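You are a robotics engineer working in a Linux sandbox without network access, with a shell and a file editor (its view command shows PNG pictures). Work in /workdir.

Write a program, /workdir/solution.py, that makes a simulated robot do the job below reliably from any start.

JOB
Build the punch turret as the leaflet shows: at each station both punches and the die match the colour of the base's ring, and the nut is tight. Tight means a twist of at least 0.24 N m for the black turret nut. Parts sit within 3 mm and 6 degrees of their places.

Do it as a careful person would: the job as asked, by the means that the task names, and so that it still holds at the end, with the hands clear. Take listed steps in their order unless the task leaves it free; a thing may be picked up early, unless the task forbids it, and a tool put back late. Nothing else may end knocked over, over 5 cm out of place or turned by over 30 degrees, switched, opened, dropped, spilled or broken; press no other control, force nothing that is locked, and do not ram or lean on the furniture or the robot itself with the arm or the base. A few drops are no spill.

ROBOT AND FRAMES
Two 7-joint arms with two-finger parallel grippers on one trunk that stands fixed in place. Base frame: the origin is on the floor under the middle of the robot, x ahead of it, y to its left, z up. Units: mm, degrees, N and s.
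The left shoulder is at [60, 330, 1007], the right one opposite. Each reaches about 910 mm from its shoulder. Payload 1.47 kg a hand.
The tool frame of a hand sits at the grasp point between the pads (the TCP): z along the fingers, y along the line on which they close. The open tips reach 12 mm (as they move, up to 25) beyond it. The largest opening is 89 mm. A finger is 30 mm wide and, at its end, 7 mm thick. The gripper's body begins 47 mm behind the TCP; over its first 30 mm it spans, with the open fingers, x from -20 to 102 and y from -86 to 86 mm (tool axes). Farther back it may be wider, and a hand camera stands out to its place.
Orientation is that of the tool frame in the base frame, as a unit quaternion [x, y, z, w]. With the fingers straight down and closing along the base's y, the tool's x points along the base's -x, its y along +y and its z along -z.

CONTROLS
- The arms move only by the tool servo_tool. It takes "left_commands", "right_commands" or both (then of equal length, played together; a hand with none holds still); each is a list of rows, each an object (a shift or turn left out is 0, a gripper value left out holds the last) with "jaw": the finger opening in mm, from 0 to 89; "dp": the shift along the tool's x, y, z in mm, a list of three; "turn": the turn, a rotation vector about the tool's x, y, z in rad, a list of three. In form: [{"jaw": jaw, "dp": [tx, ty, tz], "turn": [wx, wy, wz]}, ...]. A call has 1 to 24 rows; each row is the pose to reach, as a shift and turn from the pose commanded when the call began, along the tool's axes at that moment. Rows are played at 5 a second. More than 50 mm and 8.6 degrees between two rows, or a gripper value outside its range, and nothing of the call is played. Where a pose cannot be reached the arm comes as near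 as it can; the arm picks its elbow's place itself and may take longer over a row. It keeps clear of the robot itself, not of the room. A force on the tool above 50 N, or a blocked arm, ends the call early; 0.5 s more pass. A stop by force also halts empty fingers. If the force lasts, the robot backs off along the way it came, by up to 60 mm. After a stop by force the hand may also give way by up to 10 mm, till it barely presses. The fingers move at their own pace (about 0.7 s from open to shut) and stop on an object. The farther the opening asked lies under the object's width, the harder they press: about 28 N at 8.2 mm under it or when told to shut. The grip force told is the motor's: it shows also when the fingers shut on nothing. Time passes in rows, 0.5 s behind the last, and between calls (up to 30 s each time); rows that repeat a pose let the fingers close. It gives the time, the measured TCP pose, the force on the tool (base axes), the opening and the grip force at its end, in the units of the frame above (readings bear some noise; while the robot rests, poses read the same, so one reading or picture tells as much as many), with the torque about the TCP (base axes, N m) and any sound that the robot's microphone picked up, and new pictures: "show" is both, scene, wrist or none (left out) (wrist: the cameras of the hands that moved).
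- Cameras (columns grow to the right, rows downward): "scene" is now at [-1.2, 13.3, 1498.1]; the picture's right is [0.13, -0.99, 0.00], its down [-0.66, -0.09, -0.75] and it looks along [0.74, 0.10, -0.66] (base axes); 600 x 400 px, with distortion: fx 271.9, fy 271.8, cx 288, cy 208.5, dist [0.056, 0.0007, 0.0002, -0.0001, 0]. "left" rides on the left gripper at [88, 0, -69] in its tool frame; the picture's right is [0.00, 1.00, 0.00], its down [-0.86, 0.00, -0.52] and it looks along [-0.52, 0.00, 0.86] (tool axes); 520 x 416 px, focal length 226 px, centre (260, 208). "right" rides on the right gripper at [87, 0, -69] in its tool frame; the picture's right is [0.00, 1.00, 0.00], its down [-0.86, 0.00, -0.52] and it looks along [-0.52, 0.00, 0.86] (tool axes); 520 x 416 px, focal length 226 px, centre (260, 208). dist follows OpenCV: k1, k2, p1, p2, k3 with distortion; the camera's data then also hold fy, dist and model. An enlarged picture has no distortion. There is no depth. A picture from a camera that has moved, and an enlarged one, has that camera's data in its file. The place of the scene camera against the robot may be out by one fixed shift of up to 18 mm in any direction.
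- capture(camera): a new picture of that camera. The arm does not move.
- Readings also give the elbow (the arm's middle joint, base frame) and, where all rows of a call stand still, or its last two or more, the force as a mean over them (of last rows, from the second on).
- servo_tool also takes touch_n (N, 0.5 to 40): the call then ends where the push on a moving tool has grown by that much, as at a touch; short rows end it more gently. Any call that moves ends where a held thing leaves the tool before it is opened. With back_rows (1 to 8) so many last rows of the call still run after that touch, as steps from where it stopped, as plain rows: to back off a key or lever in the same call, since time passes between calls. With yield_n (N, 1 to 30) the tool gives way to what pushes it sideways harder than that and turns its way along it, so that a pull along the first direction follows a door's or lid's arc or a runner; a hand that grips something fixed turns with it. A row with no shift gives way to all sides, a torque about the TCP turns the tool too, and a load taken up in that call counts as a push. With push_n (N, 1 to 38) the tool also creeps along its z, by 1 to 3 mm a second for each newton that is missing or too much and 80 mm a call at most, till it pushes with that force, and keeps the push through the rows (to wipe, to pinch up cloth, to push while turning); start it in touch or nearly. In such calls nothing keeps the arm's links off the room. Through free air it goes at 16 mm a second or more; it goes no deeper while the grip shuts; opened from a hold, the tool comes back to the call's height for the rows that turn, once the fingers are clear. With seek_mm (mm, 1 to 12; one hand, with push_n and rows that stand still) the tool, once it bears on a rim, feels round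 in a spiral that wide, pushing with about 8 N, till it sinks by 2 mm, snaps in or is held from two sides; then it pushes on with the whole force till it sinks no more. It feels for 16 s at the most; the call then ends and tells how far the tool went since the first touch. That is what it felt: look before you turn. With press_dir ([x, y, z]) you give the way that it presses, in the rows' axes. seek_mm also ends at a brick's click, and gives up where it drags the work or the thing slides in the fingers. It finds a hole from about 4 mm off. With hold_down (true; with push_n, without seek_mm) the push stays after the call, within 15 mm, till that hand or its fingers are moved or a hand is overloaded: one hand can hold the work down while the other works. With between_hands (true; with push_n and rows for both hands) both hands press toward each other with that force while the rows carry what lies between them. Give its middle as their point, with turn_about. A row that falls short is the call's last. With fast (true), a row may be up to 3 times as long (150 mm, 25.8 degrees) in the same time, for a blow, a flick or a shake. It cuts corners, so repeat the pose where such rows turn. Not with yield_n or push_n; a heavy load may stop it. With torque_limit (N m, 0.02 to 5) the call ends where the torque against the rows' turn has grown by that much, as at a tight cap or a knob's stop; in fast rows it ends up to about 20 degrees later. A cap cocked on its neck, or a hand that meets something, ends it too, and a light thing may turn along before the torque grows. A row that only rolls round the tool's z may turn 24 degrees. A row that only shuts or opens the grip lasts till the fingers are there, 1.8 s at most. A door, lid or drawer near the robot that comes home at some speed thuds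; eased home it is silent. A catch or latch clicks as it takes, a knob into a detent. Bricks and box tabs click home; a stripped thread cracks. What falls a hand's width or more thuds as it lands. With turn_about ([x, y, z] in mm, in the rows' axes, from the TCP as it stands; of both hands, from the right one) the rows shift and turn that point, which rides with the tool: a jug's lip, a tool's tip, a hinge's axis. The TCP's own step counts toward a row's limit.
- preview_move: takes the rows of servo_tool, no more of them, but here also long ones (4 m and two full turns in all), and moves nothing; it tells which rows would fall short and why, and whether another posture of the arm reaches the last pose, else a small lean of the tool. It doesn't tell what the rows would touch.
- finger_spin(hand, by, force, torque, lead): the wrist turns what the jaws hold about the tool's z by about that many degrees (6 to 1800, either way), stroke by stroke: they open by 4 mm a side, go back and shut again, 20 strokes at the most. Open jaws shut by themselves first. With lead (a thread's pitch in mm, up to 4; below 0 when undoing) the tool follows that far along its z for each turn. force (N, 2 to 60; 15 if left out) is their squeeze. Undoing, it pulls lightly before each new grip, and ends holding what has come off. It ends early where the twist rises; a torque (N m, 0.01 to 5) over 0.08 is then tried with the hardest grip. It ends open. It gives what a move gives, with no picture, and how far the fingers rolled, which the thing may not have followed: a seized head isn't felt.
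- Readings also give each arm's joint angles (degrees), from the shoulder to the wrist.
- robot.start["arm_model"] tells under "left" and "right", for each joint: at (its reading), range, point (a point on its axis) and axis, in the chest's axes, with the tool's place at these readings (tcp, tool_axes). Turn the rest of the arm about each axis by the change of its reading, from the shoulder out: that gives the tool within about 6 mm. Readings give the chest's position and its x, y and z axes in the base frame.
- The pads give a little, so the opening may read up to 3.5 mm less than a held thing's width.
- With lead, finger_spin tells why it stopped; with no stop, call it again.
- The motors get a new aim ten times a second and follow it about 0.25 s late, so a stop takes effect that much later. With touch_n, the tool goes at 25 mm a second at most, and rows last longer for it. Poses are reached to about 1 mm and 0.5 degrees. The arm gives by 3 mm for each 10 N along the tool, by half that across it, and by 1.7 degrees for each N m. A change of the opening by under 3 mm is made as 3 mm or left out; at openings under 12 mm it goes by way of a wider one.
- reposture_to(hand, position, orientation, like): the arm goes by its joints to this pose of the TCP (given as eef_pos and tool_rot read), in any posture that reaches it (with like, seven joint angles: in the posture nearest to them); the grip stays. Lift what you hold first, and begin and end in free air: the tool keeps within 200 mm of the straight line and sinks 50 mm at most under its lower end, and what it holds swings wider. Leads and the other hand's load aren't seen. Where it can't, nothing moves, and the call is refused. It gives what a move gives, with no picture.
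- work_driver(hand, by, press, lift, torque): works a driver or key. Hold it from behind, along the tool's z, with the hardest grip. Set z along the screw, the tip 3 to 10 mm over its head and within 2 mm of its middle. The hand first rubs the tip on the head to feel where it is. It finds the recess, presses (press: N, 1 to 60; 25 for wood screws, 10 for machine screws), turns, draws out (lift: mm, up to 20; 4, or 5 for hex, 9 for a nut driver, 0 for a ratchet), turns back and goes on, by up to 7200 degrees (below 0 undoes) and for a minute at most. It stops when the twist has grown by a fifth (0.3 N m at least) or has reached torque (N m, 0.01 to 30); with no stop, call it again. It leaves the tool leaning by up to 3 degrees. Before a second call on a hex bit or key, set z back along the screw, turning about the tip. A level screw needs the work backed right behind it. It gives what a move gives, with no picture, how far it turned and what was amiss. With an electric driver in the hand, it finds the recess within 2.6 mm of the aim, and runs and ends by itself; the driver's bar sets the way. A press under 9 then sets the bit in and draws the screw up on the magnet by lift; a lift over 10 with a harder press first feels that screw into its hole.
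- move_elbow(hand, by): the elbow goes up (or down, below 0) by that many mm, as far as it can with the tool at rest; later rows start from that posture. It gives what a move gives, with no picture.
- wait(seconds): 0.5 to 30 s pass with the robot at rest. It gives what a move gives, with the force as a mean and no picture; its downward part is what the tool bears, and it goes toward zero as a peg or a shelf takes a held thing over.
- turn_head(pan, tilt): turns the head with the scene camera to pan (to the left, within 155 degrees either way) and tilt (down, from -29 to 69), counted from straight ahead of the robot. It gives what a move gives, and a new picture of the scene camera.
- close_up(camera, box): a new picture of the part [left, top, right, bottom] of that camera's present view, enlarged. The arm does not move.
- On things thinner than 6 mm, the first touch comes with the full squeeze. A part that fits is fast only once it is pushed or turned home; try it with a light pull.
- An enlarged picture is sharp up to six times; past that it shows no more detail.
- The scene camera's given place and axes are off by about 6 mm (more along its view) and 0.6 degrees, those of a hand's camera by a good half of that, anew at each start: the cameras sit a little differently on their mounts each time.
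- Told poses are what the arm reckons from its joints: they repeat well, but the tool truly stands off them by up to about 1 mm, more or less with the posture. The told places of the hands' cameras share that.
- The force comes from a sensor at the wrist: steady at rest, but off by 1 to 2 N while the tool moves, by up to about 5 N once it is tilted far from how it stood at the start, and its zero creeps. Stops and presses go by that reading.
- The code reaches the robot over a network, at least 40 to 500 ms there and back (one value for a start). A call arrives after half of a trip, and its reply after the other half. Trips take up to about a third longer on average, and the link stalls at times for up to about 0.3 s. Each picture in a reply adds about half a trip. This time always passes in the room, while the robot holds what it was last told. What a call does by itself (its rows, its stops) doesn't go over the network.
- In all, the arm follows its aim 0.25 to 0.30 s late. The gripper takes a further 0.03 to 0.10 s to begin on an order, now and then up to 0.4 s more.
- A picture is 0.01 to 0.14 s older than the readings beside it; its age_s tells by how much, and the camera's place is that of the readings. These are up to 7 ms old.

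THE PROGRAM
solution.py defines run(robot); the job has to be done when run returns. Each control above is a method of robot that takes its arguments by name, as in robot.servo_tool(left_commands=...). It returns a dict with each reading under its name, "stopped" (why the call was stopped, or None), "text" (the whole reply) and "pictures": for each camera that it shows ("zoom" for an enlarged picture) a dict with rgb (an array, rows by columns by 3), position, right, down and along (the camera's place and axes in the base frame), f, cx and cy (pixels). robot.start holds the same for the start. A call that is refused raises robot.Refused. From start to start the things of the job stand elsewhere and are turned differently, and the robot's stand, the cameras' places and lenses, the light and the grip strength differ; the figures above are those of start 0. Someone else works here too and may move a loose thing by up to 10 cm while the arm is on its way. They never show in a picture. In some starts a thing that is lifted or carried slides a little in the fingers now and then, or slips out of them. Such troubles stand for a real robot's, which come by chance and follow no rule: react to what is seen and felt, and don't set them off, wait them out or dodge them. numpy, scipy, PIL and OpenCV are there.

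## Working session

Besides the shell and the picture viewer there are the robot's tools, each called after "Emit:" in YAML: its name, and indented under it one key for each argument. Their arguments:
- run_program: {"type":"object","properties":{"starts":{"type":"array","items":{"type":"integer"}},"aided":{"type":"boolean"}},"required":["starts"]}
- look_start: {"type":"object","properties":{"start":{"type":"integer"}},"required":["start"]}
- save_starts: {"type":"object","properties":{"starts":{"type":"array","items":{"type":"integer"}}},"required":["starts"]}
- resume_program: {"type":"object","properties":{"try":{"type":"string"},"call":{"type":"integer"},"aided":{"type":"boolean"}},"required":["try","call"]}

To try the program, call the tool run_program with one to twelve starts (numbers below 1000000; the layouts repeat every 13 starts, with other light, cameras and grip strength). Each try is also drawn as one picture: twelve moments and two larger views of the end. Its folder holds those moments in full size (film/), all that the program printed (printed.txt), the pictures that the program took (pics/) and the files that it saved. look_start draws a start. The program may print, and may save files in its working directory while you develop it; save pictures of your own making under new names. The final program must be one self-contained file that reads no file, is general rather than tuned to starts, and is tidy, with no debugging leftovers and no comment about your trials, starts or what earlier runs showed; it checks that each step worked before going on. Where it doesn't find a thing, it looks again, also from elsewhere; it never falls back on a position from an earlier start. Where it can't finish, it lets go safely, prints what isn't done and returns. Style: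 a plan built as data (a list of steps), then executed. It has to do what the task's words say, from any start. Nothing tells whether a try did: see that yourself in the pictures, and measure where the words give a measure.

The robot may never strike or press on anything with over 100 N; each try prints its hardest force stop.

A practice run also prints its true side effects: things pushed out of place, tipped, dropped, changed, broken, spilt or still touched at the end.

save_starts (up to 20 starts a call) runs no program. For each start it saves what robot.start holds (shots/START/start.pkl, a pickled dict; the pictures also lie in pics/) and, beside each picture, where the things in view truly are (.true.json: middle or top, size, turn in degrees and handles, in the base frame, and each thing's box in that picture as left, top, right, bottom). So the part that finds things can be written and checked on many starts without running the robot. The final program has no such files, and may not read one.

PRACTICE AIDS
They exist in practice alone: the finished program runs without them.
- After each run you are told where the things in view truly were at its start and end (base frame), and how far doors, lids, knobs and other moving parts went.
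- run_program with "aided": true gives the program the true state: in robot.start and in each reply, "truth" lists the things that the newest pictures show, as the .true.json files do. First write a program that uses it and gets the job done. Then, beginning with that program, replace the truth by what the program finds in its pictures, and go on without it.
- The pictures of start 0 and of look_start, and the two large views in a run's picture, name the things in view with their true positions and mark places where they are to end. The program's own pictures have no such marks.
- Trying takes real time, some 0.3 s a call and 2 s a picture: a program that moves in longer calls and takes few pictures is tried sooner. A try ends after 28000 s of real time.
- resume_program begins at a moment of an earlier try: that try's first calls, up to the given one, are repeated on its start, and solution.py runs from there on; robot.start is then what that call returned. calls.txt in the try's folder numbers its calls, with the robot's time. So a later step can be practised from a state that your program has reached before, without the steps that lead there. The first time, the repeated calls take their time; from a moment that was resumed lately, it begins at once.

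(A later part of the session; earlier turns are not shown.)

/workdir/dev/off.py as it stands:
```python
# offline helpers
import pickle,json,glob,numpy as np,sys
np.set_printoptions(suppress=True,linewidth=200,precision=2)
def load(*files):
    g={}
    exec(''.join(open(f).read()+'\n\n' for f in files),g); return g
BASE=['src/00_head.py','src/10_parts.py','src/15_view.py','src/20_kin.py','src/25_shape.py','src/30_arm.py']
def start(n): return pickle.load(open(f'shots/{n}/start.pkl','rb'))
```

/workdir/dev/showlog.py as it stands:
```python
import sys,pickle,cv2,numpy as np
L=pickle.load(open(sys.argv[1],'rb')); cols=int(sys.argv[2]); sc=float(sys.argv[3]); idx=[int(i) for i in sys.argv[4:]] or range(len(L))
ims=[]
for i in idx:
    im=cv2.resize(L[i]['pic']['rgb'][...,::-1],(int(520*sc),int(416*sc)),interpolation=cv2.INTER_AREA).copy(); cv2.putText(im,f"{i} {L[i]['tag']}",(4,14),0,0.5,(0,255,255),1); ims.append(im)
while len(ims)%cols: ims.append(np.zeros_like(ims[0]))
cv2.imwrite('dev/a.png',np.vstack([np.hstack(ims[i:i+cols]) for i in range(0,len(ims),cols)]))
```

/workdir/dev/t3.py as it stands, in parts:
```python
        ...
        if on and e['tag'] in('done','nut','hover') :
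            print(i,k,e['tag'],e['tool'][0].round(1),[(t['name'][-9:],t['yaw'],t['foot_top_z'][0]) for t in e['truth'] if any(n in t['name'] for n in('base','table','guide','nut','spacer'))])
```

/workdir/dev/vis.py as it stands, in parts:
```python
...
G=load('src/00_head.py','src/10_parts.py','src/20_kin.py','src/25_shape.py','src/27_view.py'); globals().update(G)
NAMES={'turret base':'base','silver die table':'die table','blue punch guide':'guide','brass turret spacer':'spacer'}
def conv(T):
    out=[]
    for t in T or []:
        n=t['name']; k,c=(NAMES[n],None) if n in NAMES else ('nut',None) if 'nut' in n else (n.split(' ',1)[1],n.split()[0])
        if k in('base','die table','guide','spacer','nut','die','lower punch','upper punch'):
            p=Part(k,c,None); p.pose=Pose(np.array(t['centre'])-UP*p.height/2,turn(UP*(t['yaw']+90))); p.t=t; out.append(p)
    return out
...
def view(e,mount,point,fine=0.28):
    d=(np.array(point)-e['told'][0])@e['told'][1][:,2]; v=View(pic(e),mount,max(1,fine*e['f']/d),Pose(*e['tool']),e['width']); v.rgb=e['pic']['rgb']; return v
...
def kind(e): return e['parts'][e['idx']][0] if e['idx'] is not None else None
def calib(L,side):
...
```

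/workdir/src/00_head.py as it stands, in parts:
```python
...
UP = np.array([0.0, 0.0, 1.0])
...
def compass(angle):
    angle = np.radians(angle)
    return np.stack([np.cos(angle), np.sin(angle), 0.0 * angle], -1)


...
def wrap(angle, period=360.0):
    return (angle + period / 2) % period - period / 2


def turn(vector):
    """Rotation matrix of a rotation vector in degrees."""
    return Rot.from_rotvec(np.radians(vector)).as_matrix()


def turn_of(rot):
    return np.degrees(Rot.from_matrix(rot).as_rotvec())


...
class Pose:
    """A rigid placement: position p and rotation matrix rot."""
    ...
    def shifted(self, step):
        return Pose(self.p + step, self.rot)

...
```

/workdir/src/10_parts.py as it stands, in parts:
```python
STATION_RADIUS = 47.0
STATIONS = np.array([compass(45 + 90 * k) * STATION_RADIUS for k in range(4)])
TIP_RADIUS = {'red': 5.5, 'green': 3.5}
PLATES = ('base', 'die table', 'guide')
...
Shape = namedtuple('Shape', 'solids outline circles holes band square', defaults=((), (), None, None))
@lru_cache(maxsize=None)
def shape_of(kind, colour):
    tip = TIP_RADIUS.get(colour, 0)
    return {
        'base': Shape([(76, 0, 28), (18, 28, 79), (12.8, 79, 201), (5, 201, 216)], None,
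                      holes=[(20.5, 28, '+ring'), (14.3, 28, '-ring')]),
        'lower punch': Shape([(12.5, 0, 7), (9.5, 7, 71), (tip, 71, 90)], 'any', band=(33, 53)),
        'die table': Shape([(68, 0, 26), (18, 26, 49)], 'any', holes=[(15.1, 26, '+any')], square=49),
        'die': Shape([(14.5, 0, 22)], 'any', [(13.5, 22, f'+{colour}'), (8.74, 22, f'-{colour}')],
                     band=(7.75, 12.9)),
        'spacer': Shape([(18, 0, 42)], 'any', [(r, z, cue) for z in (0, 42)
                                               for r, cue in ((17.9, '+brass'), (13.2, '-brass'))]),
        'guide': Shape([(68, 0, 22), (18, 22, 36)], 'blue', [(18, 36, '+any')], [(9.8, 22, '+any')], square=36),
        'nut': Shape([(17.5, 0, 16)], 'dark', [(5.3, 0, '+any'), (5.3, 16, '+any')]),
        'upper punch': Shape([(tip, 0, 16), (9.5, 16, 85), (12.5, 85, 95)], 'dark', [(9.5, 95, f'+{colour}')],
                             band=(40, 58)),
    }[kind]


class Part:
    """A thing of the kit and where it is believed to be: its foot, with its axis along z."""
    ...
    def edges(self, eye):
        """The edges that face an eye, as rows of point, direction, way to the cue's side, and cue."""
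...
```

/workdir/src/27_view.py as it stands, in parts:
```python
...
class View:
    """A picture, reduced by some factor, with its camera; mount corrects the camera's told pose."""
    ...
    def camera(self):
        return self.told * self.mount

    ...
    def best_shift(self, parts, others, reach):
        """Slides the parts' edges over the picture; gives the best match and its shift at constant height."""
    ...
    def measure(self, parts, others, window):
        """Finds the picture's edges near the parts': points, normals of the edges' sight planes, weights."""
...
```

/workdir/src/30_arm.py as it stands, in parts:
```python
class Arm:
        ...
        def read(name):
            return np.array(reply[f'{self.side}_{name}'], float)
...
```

View /workdir/dev/a.png

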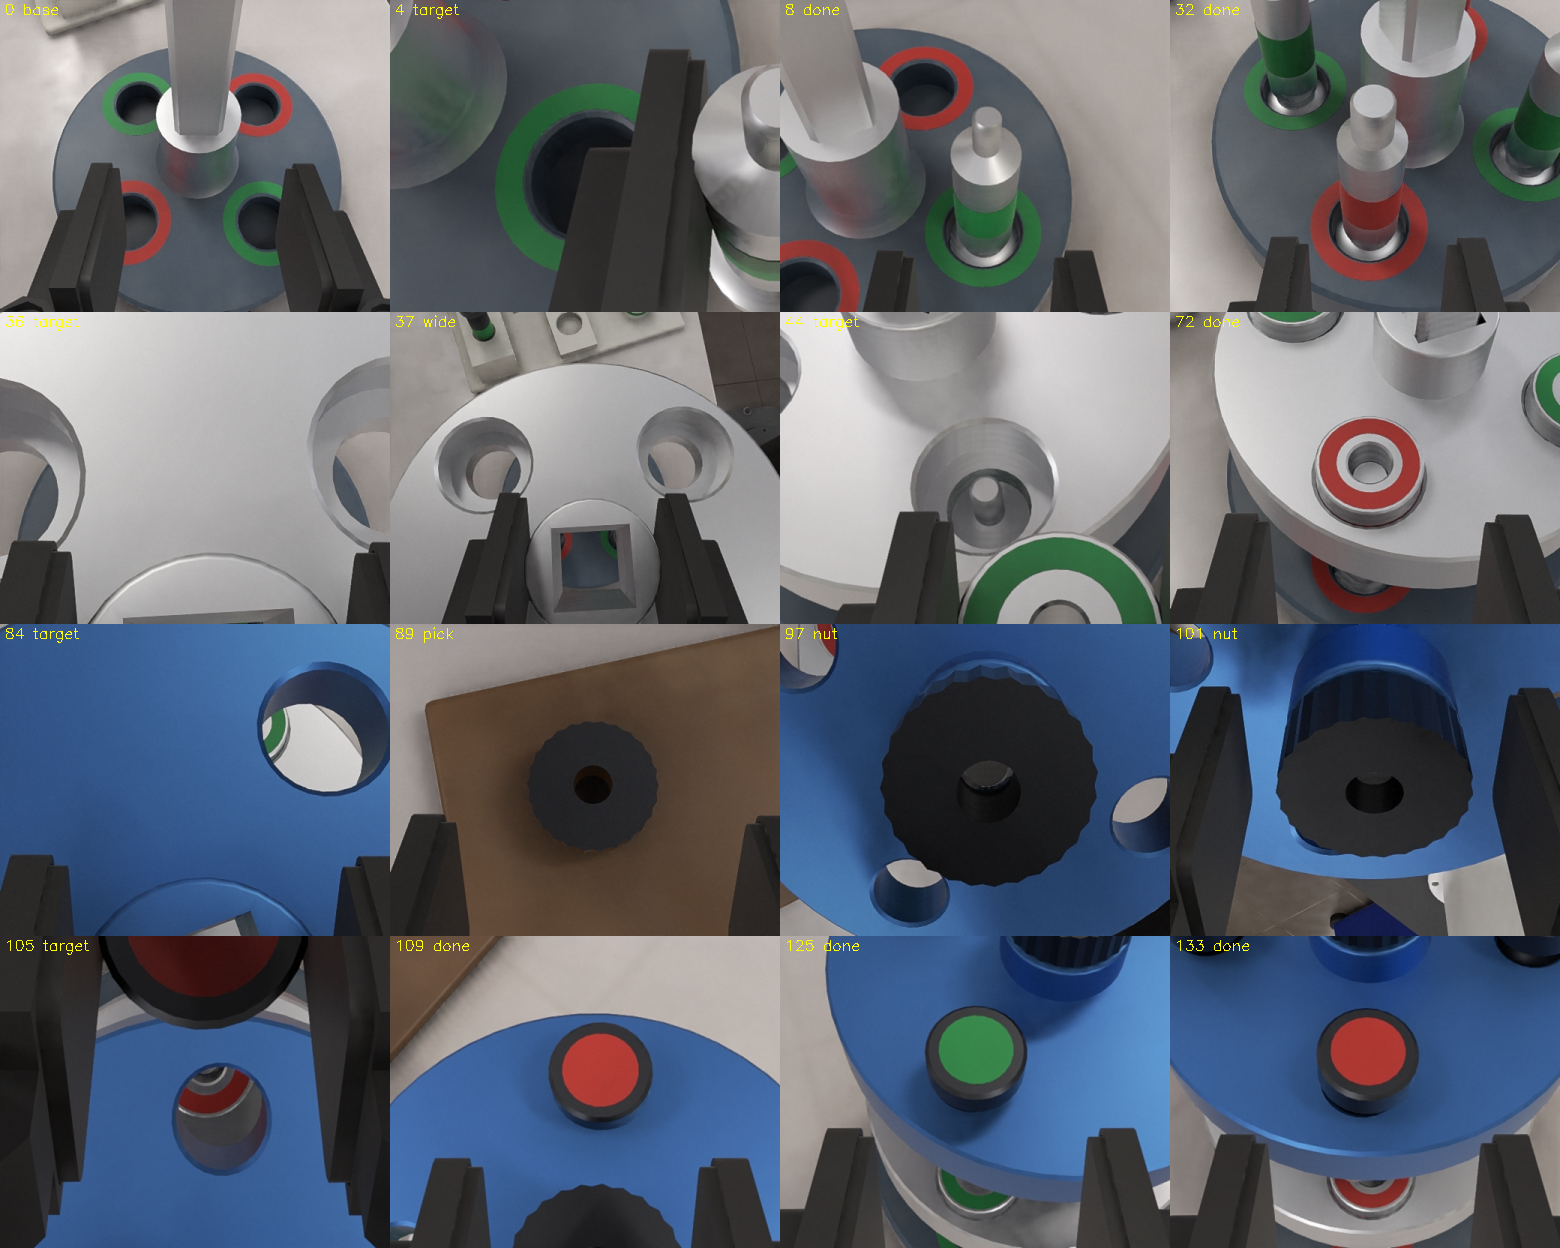

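```bash
cd /workdir && cat > dev/ba.py <<'E'
from vis import *
import time
D=dict(b_ro=20.5,b_ri=14.3,b_z=28,st=47,l_hr=12.5,l_hz=7,l_r=9.5,l_z=69,l_tr=5.5,l_tg=3.5,l_b0=33,l_b1=53,t_r=68,t_z=26.5,t_hr=18,t_h=15.8,t_sq=11,d_r=14.5,d_ro=13.2,d_ri=8.7,d_b0=7.75,d_b1=12.9,s_r=17.5,s_i=13,g_r=68,g_z=22,g_hr=18,g_h=10.3,n_r=17,n_i=5.3,u_r=12.5,u_d=9,u_z=85,u_b0=40,u_b1=58,u_s=9.5)
def shp(kind,colour):
    d=type('D',(),D); tip={'red':d.l_tr,'green':d.l_tg}.get(colour,0)
    return {'base': Shape([(76, 0, d.b_z), (18, d.b_z, 79), (12.8, 79, 201), (5, 201, 216)], None,holes=[(d.b_ro, d.b_z, '+ring'), (d.b_ri, d.b_z, '-ring')]),
        'lower punch': Shape([(d.l_hr, 0, d.l_hz), (d.l_r, d.l_hz, d.l_z), (tip, d.l_z, 90)], 'any', band=(d.l_b0, d.l_b1)),
        'die table': Shape([(d.t_r, 0, d.t_z), (d.t_hr, d.t_z, 49)], 'any', holes=[(d.t_h, d.t_z, '+any')], square=49),
        'die': Shape([(d.d_r, 0, 22)], 'any', [(d.d_ro, 22, f'+{colour}'), (d.d_ri, 22, f'-{colour}')],band=(d.d_b0, d.d_b1)),
        'spacer': Shape([(d.s_r, 0, 42)], 'any', [(r, z, cue) for z in (0, 42) for r, cue in ((d.s_r-.1, '+brass'), (d.s_i, '-brass'))]),
        'guide': Shape([(d.g_r, 0, d.g_z), (d.g_hr, d.g_z, 36)], 'blue', [(d.g_hr, 36, '+any')], [(d.g_h, d.g_z, '+any')], square=36),
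        'nut': Shape([(d.n_r, 0, 16)], 'dark', [(d.n_i, 0, '+any'), (d.n_i, 16, '+any')]),
        'upper punch': Shape([(tip, 0, 16), (d.u_s, 16, d.u_z), (d.u_r, d.u_z, 95)], 'dark', [(d.u_d, 95, f'+{colour}')],band=(d.u_b0, d.u_b1))}[kind]
G['shape_of']=shp
def setdims(p):
    p.shape=shp(p.kind,p.colour); G['STATIONS']=np.array([compass(45+90*k)*D['st'] for k in range(4)])
OWN={'base':'b_','lower punch':'l_','die table':'t_','die':'d_','spacer':'s_','guide':'g_','nut':'n_','upper punch':'u_'}
items=[]; M={}; poses={}
for n in (0,1,3):
    L=pickle.load(open(f'runs/017_start{n}/log.pkl','rb'))
    for side in('left','right'):
        M[n,side],b,m=calib(L,side)
    for e in L:
        if e['tag'] not in('pick','at','done','wide','base') or e['idx'] is None or not e['truth']: continue
        T=conv(e['truth']); k=kind(e); 
        if e['tag'] in('pick','at'):
            p=e['parts'][e['idx']][2]; C=[q for q in T if q.kind==k and np.linalg.norm(q.pose.p-p)<5]
        else:
            bb=[q for q in T if q.kind=='base']
            if not bb: continue
            top={'lower punch':('base','lower punch'),'die':('die table','die'),'upper punch':('guide','upper punch'),'nut':('guide',),'spacer':('die table','die','spacer'),'base':('base',),'guide':('guide',),'die table':('die table',)}[k]
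            C=[q for q in T if q.kind in top and np.hypot(*(q.pose.p-bb[0].pose.p)[:2])<50 and q.pose.p[2]<bb[0].pose.p[2]+175 and q.t['tilt']<1 and q.kind not in('lower punch','upper punch')]
            if e['tag']=='wide': C=[q for q in C if q.kind!=k]
        if not C: continue
        v=view(e,M[n,e['side']],C[0].middle,.33); v.rgb=None; v.channels=v.channels.astype(np.float16)
        for q in C:
            q.pose.p[2]=q.t['foot_top_z'][0]
            key=(n,q.kind,*q.t['centre'],q.t['yaw']); q0=poses.setdefault(key,[q,q.pose.p.copy(),q.pose.yaw])[0]
            items.append((v,q0,[o for o in T if o is not q],key,(n,e['side'])))
    del L
print(len(items),len(poses))
names=list(D); mi={k:len(names)+6*i for i,k in enumerate(M)}; pi={k:len(names)+6*len(M)+4*i for i,k in enumerate(poses)}; N=len(names)+6*len(M)+4*len(poses)
for it,win in enumerate((2,1.5,1,.8,.8)):
    A=np.zeros((N,N)); g=np.zeros(N); sc={}
    for v,q,oth,key,mk in items:
        setdims(q); ch=v.channels; v.channels=ch.astype(np.float32); P,pl,w,f=v.measure([q],oth,win); v.channels=ch
        if len(P)<20: continue
        eye=v.camera.p; E0=q.edges(eye)[:,:3]; sel=np.array([np.argmin(((E0-p)**2).sum(1)) for p in P]); arms=P-eye; miss=(pl*arms).sum(1); cols=[];J=[]
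        for i,nm in enumerate(names):
            if nm.startswith(OWN[q.kind]) or nm=='st' and q.kind in PLATES:
                D[nm]+=1e-5; setdims(q); E1=q.edges(eye)[:,:3]; D[nm]-=1e-5
                if len(E1)==len(E0): cols.append(i); J.append((pl*(E1-E0)[sel]).sum(1)/1e-5)
        R=v.camera.rot; J=np.column_stack(J+[-pl@R,-np.cross(arms,pl)@R,pl,np.cross(P-q.middle,pl)[:,2]]); cols+=list(range(mi[mk],mi[mk]+6))+list(range(pi[key],pi[key]+4))
        t=f*w/(1+(miss/max(.3,win/2))**2)**2/.3**2/4; W=pl*t[:,None]; K=np.linalg.inv(pl.T@W+np.eye(3)/.35**2)
        A[np.ix_(cols,cols)]+=J.T@(J*t[:,None])-J.T@W@K@W.T@J; g[cols]-=J.T@(t*miss)-J.T@W@K@W.T@miss
    for k,(q,p0,y0) in poses.items():
        i=pi[k]; s=np.array([.35,.35,.35,np.radians(.35)])**-2; A[range(i,i+4),range(i,i+4)]+=s; g[i:i+4]-=s*np.r_[q.pose.p-p0,np.radians(wrap(q.pose.yaw-y0))]
    A+=np.eye(N)*.3; x=np.linalg.solve(A,g)
    for i,nm in enumerate(names): D[nm]+=x[i]
    for k,m in M.items(): mm=m*Pose(x[mi[k]:mi[k]+3],turn(np.degrees(x[mi[k]+3:mi[k]+6]))); m.p,m.rot=mm.p,mm.rot
    for k,(q,_,_) in poses.items(): i=pi[k]; q.pose=Pose(q.pose.p+x[i:i+3],turn(UP*np.degrees(x[i+3]))@q.pose.rot)
sd=np.sqrt(np.diag(np.linalg.inv(A)))
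print(' '.join(f'{k}={v:.2f}({sd[i]:.2f})' for i,(k,v) in enumerate(D.items())))
for k,m in M.items(): print(k,m.p,turn_of(m.rot))
pickle.dump({k:(m.p,m.rot) for k,m in M.items()},open('dev/mounts.pkl','wb'))
E
time python3 dev/ba.py; python3 - <<'E'
import pickle,collections
L=pickle.load(open('/workdir/runs/017_start1/log.pkl','rb'))
print({t['name']:t['size'] for e in L for t in e['truth'] or []})
E
```

```text
{'turret base': [152.0, 152.0, 216.0], 'silver die table': [136.0, 136.0, 49.0], 'blue punch guide': [136.0, 136.0, 36.0], 'brass turret spacer': [35.0, 35.0, 42.0], 'green lower punch': [25.0, 25.0, 90.0], 'green die': [29.0, 29.0, 22.0], 'green upper punch': [25.0, 25.0, 95.0], 'red lower punch': [25.0, 25.0, 90.0], 'red die': [29.0, 29.0, 22.0], 'red upper punch': [25.0, 25.0, 95.0]}Traceback (most recent call last):
  File "/workdir/dev/ba.py", line 22, in <module>
    M[n,side],b,m=calib(L,side)
                  ~~~~~^^^^^^^^
  File "/workdir/dev/vis.py", line 39, in calib
    return mount,base,m
                      ^
UnboundLocalError: cannot access local variable 'm' where it is not associated with a value

real	0m2.997s
user	0m2.503s
sys	0m0.576s
```

```bash
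cd /workdir && python3 - <<'E'
import pickle,collections
for n in range(4):
    L=pickle.load(open(f'runs/017_start{n}/log.pkl','rb'))
    print(n,len(L),collections.Counter((e['side'],e['parts'][e['idx']][0] if e['idx'] is not None else None) for e in L))
E
```

```text
0 134 Counter({('right', 'upper punch'): 32, ('right', 'lower punch'): 24, ('right', 'die'): 24, ('left', 'lower punch'): 8, ('left', 'die table'): 8, ('left', 'die'): 8, ('left', 'spacer'): 8, ('left', 'guide'): 8, ('left', 'nut'): 8, ('left', None): 5, ('left', 'base'): 1})
1 134 Counter({('right', 'upper punch'): 32, ('right', 'lower punch'): 24, ('right', 'die'): 24, ('left', 'lower punch'): 8, ('left', 'die table'): 8, ('left', 'die'): 8, ('left', 'spacer'): 8, ('left', 'guide'): 8, ('left', 'nut'): 8, ('left', None): 5, ('left', 'base'): 1})
2 25 Counter({('right', 'lower punch'): 24, ('left', 'base'): 1})
3 28 Counter({('right', 'lower punch'): 24, ('left', 'lower punch'): 3, ('left', 'base'): 1})
```

```bash
cd /workdir && sed -i 's/for n in (0,1,3):/for n in (0,1):/' dev/ba.py && time python3 dev/ba.py; tail -5 runs/017_start3/printed.txt | cut -c1-300
```

```text
154 51
b_ro=20.50(0.02) b_ri=14.42(0.02) b_z=29.79(0.25) st=46.96(0.04) l_hr=12.50(0.05) l_hz=8.44(0.39) l_r=9.55(0.03) l_z=71.88(0.25) l_tr=5.01(0.06) l_tg=3.08(0.06) l_b0=33.77(0.33) l_b1=53.80(0.29) t_r=67.45(0.07) t_z=26.76(0.10) t_hr=17.63(0.03) t_h=15.77(0.02) t_sq=11.00(1.83) d_r=13.63(0.03) d_ro=13.66(0.02) d_ri=8.98(0.02) d_b0=2.00(0.28) d_b1=7.50(0.26) s_r=18.00(0.05) s_i=13.31(0.05) g_r=67.63(0.07) g_z=21.01(0.15) g_hr=17.50(0.03) g_h=10.21(0.03) n_r=17.00(1.83) n_i=5.30(1.83) u_r=12.08(0.04) u_d=9.00(0.03) u_z=91.02(0.69) u_b0=45.96(0.45) u_b1=62.29(0.41) u_s=9.97(0.05)
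(0, 'left') [ 0.49  4.97 -7.17] [-0.12 -0.33 -0.27]
(0, 'right') [2.07 0.89 9.27] [ 0.24  0.02 -0.34]
(1, 'left') [-2.94  0.78  5.57] [ 0.19  0.14 -0.35]
(1, 'right') [-0.09 -3.43  5.17] [-0.23 -0.26 -0.01]
   at [ 560.  -200.4  959.8] [ 42  32   2 108 -15 -20  10] F [0.1 0.1 0.3] T [ 0.03  0.05 -0.02] w 34.8  []
   grip [ 560.1 -200.4  959.9] [ 42  32   2 108 -15 -20  10] F [-0.1  0.   0.2] T [0.01 0.   0.  ] w 18.8  []
   lifted [ 559.8 -200.2 1005.3] [ 38  27   6 107 -17 -14  11] F [ 0.   0.  -1.7] T [ 0.    0.02 -0.02] w 18.8  []
SETBACK the left arm cannot reach [ 675.  156. 1010.] [ 559.8 -200.2 1005.3] 18.8 179.8
FAILED Setback('the left arm cannot reach [ 675.  156. 1010.]') [554, 487, 522, 375]
real	0m10.012s
user	0m10.040s
sys	0m0.289s
```

```bash
cd /workdir && python3 dev/showlog.py runs/004_start0/log.pkl 4 0.75 18 19 20 21 22 23 24 25 26 27 10 11; python3 - <<'E'
import pickle
L=pickle.load(open('runs/004_start0/log.pkl','rb'))
print(L[18]['pic'].keys(),L[18]['P'],L[18]['hand'])
E
```

```text
dict_keys(['position', 'right', 'down', 'along', 'f', 'cx', 'cy', 'age_s', 'rgb']) [513, -141, 909] right
```

View /workdir/dev/a.png

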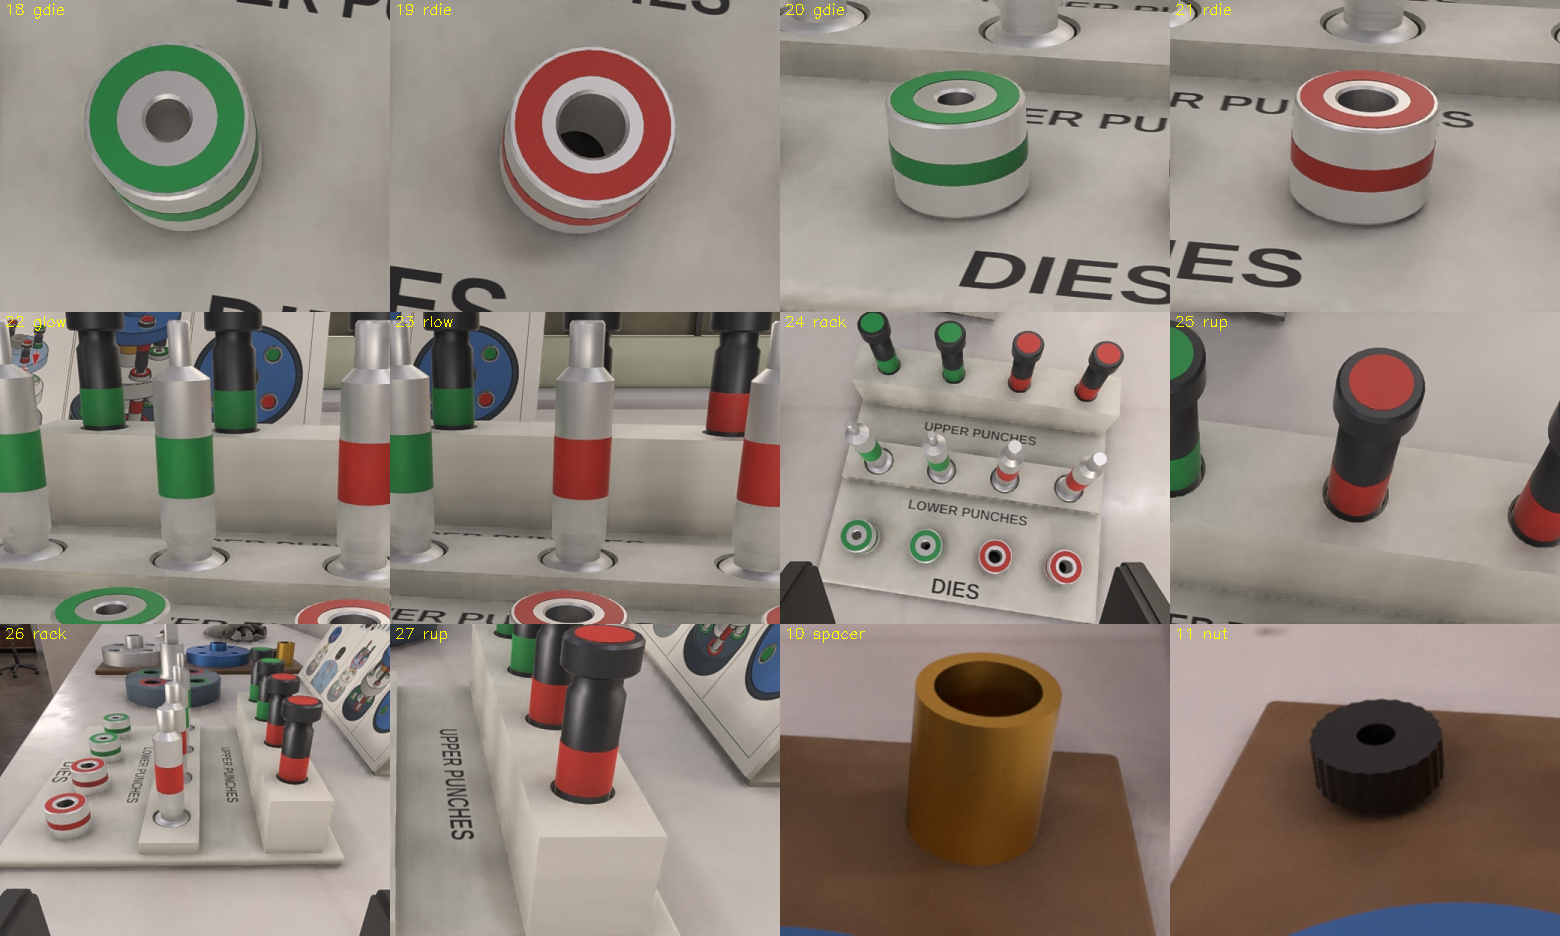

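```bash
cd /workdir && python3 - <<'E'
s=open('dev/ba.py').read()
s=s.replace("print(len(items),len(poses))","""T0=conv(json.load(open(glob.glob('shots/0/pics/*scene*.true.json')[0]))['things'])
MM=pickle.load(open('dev/mounts.pkl','rb'))
for k in M: M[k].p,M[k].rot=MM[k]
sp=[q for q in T0 if q.kind=='spacer'][0]; nut=Part('nut',None,Pose(sp.pose([0,80,0]))); nut.t=dict(centre=[0,0,0],yaw=0,foot_top_z=[900]); T0.append(nut)
for e in pickle.load(open('runs/004_start0/log.pkl','rb')):
    pc=e['pic']; d=(np.array(e['P'])-pc['position'])@np.array(pc['along']); v=View(pc,M[0,e['hand']],max(1,.25*pc['f']/d),Pose(e['p'],e['R']),89)
    for q in T0:
        if np.hypot(*(q.pose.p-e['P'])[:2])<(100 if e['tag']=='rack' else 20):
            q.pose.p[2]=q.t['foot_top_z'][0]; key=(0,q.kind,*q.t['centre'],q.t['yaw']); q0=poses.setdefault(key,[q,q.pose.p.copy(),q.pose.yaw])[0]
            if q is nut and e['tag']=='nut':
                s_,d_=v.best_shift([q],[],8); print('nut',s_,d_); q.pose=q.pose.shifted(d_); poses[key][1]=q.pose.p.copy()
            for rep in range(3): items.append((v,q0,[o for o in T0 if o is not q],key,(0,e['hand'])))
print(len(items),len(poses))""")
s=s.replace("d_r=14.5,d_ro=13.2,d_ri=8.7","d_r=14.5,d_ro=13.6,d_ri=8.95").replace("b_z=28","b_z=30").replace("l_z=69,l_tr=5.5,l_tg=3.5,l_b0=33,l_b1=53","l_z=71,l_tr=5,l_tg=3,l_b0=34,l_b1=54").replace("u_b0=40,u_b1=58","u_b0=44,u_b1=59").replace("(2,1.5,1,.8,.8)","(1.2,1,.8,.6,.6,.6)")
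s=s.replace("'die': Shape([(d.d_r, 0, 22)], 'any'","'die': Shape([(d.d_r, 0, 22)], None")
open('dev/ba.py','w').write(s)
E
time python3 dev/ba.py
```

```text
nut 0.8711777699144581 [ 0.3  -0.24  0.  ]
nut 0.9146581722211234 [0.43 0.3  0.  ]
265 52
b_ro=20.51(0.02) b_ri=14.40(0.02) b_z=30.30(0.23) st=46.96(0.03) l_hr=12.37(0.03) l_hz=8.10(0.11) l_r=9.57(0.02) l_z=71.87(0.08) l_tr=4.95(0.04) l_tg=3.01(0.05) l_b0=34.00(0.08) l_b1=53.89(0.08) t_r=67.68(0.06) t_z=26.91(0.06) t_hr=17.67(0.03) t_h=15.91(0.02) t_sq=11.00(1.83) d_r=15.06(0.04) d_ro=13.67(0.02) d_ri=8.99(0.02) d_b0=8.34(0.06) d_b1=13.31(0.06) s_r=17.97(0.03) s_i=13.30(0.04) g_r=67.37(0.05) g_z=22.04(0.06) g_hr=17.56(0.03) g_h=10.45(0.03) n_r=17.08(0.08) n_i=5.05(0.11) u_r=12.06(0.03) u_d=9.07(0.02) u_z=85.03(0.11) u_b0=43.37(0.07) u_b1=59.91(0.07) u_s=9.47(0.02)
(0, 'left') [ 0.53  5.21 -7.28] [-0.05 -0.26 -0.18]
(0, 'right') [1.96 0.69 9.05] [ 0.21  0.02 -0.29]
(1, 'left') [-2.86  0.76  5.16] [ 0.21  0.09 -0.33]
(1, 'right') [-0.18 -3.4   4.74] [-0.19 -0.23 -0.01]
real	0m17.065s
user	0m17.056s
sys	0m0.316s
```

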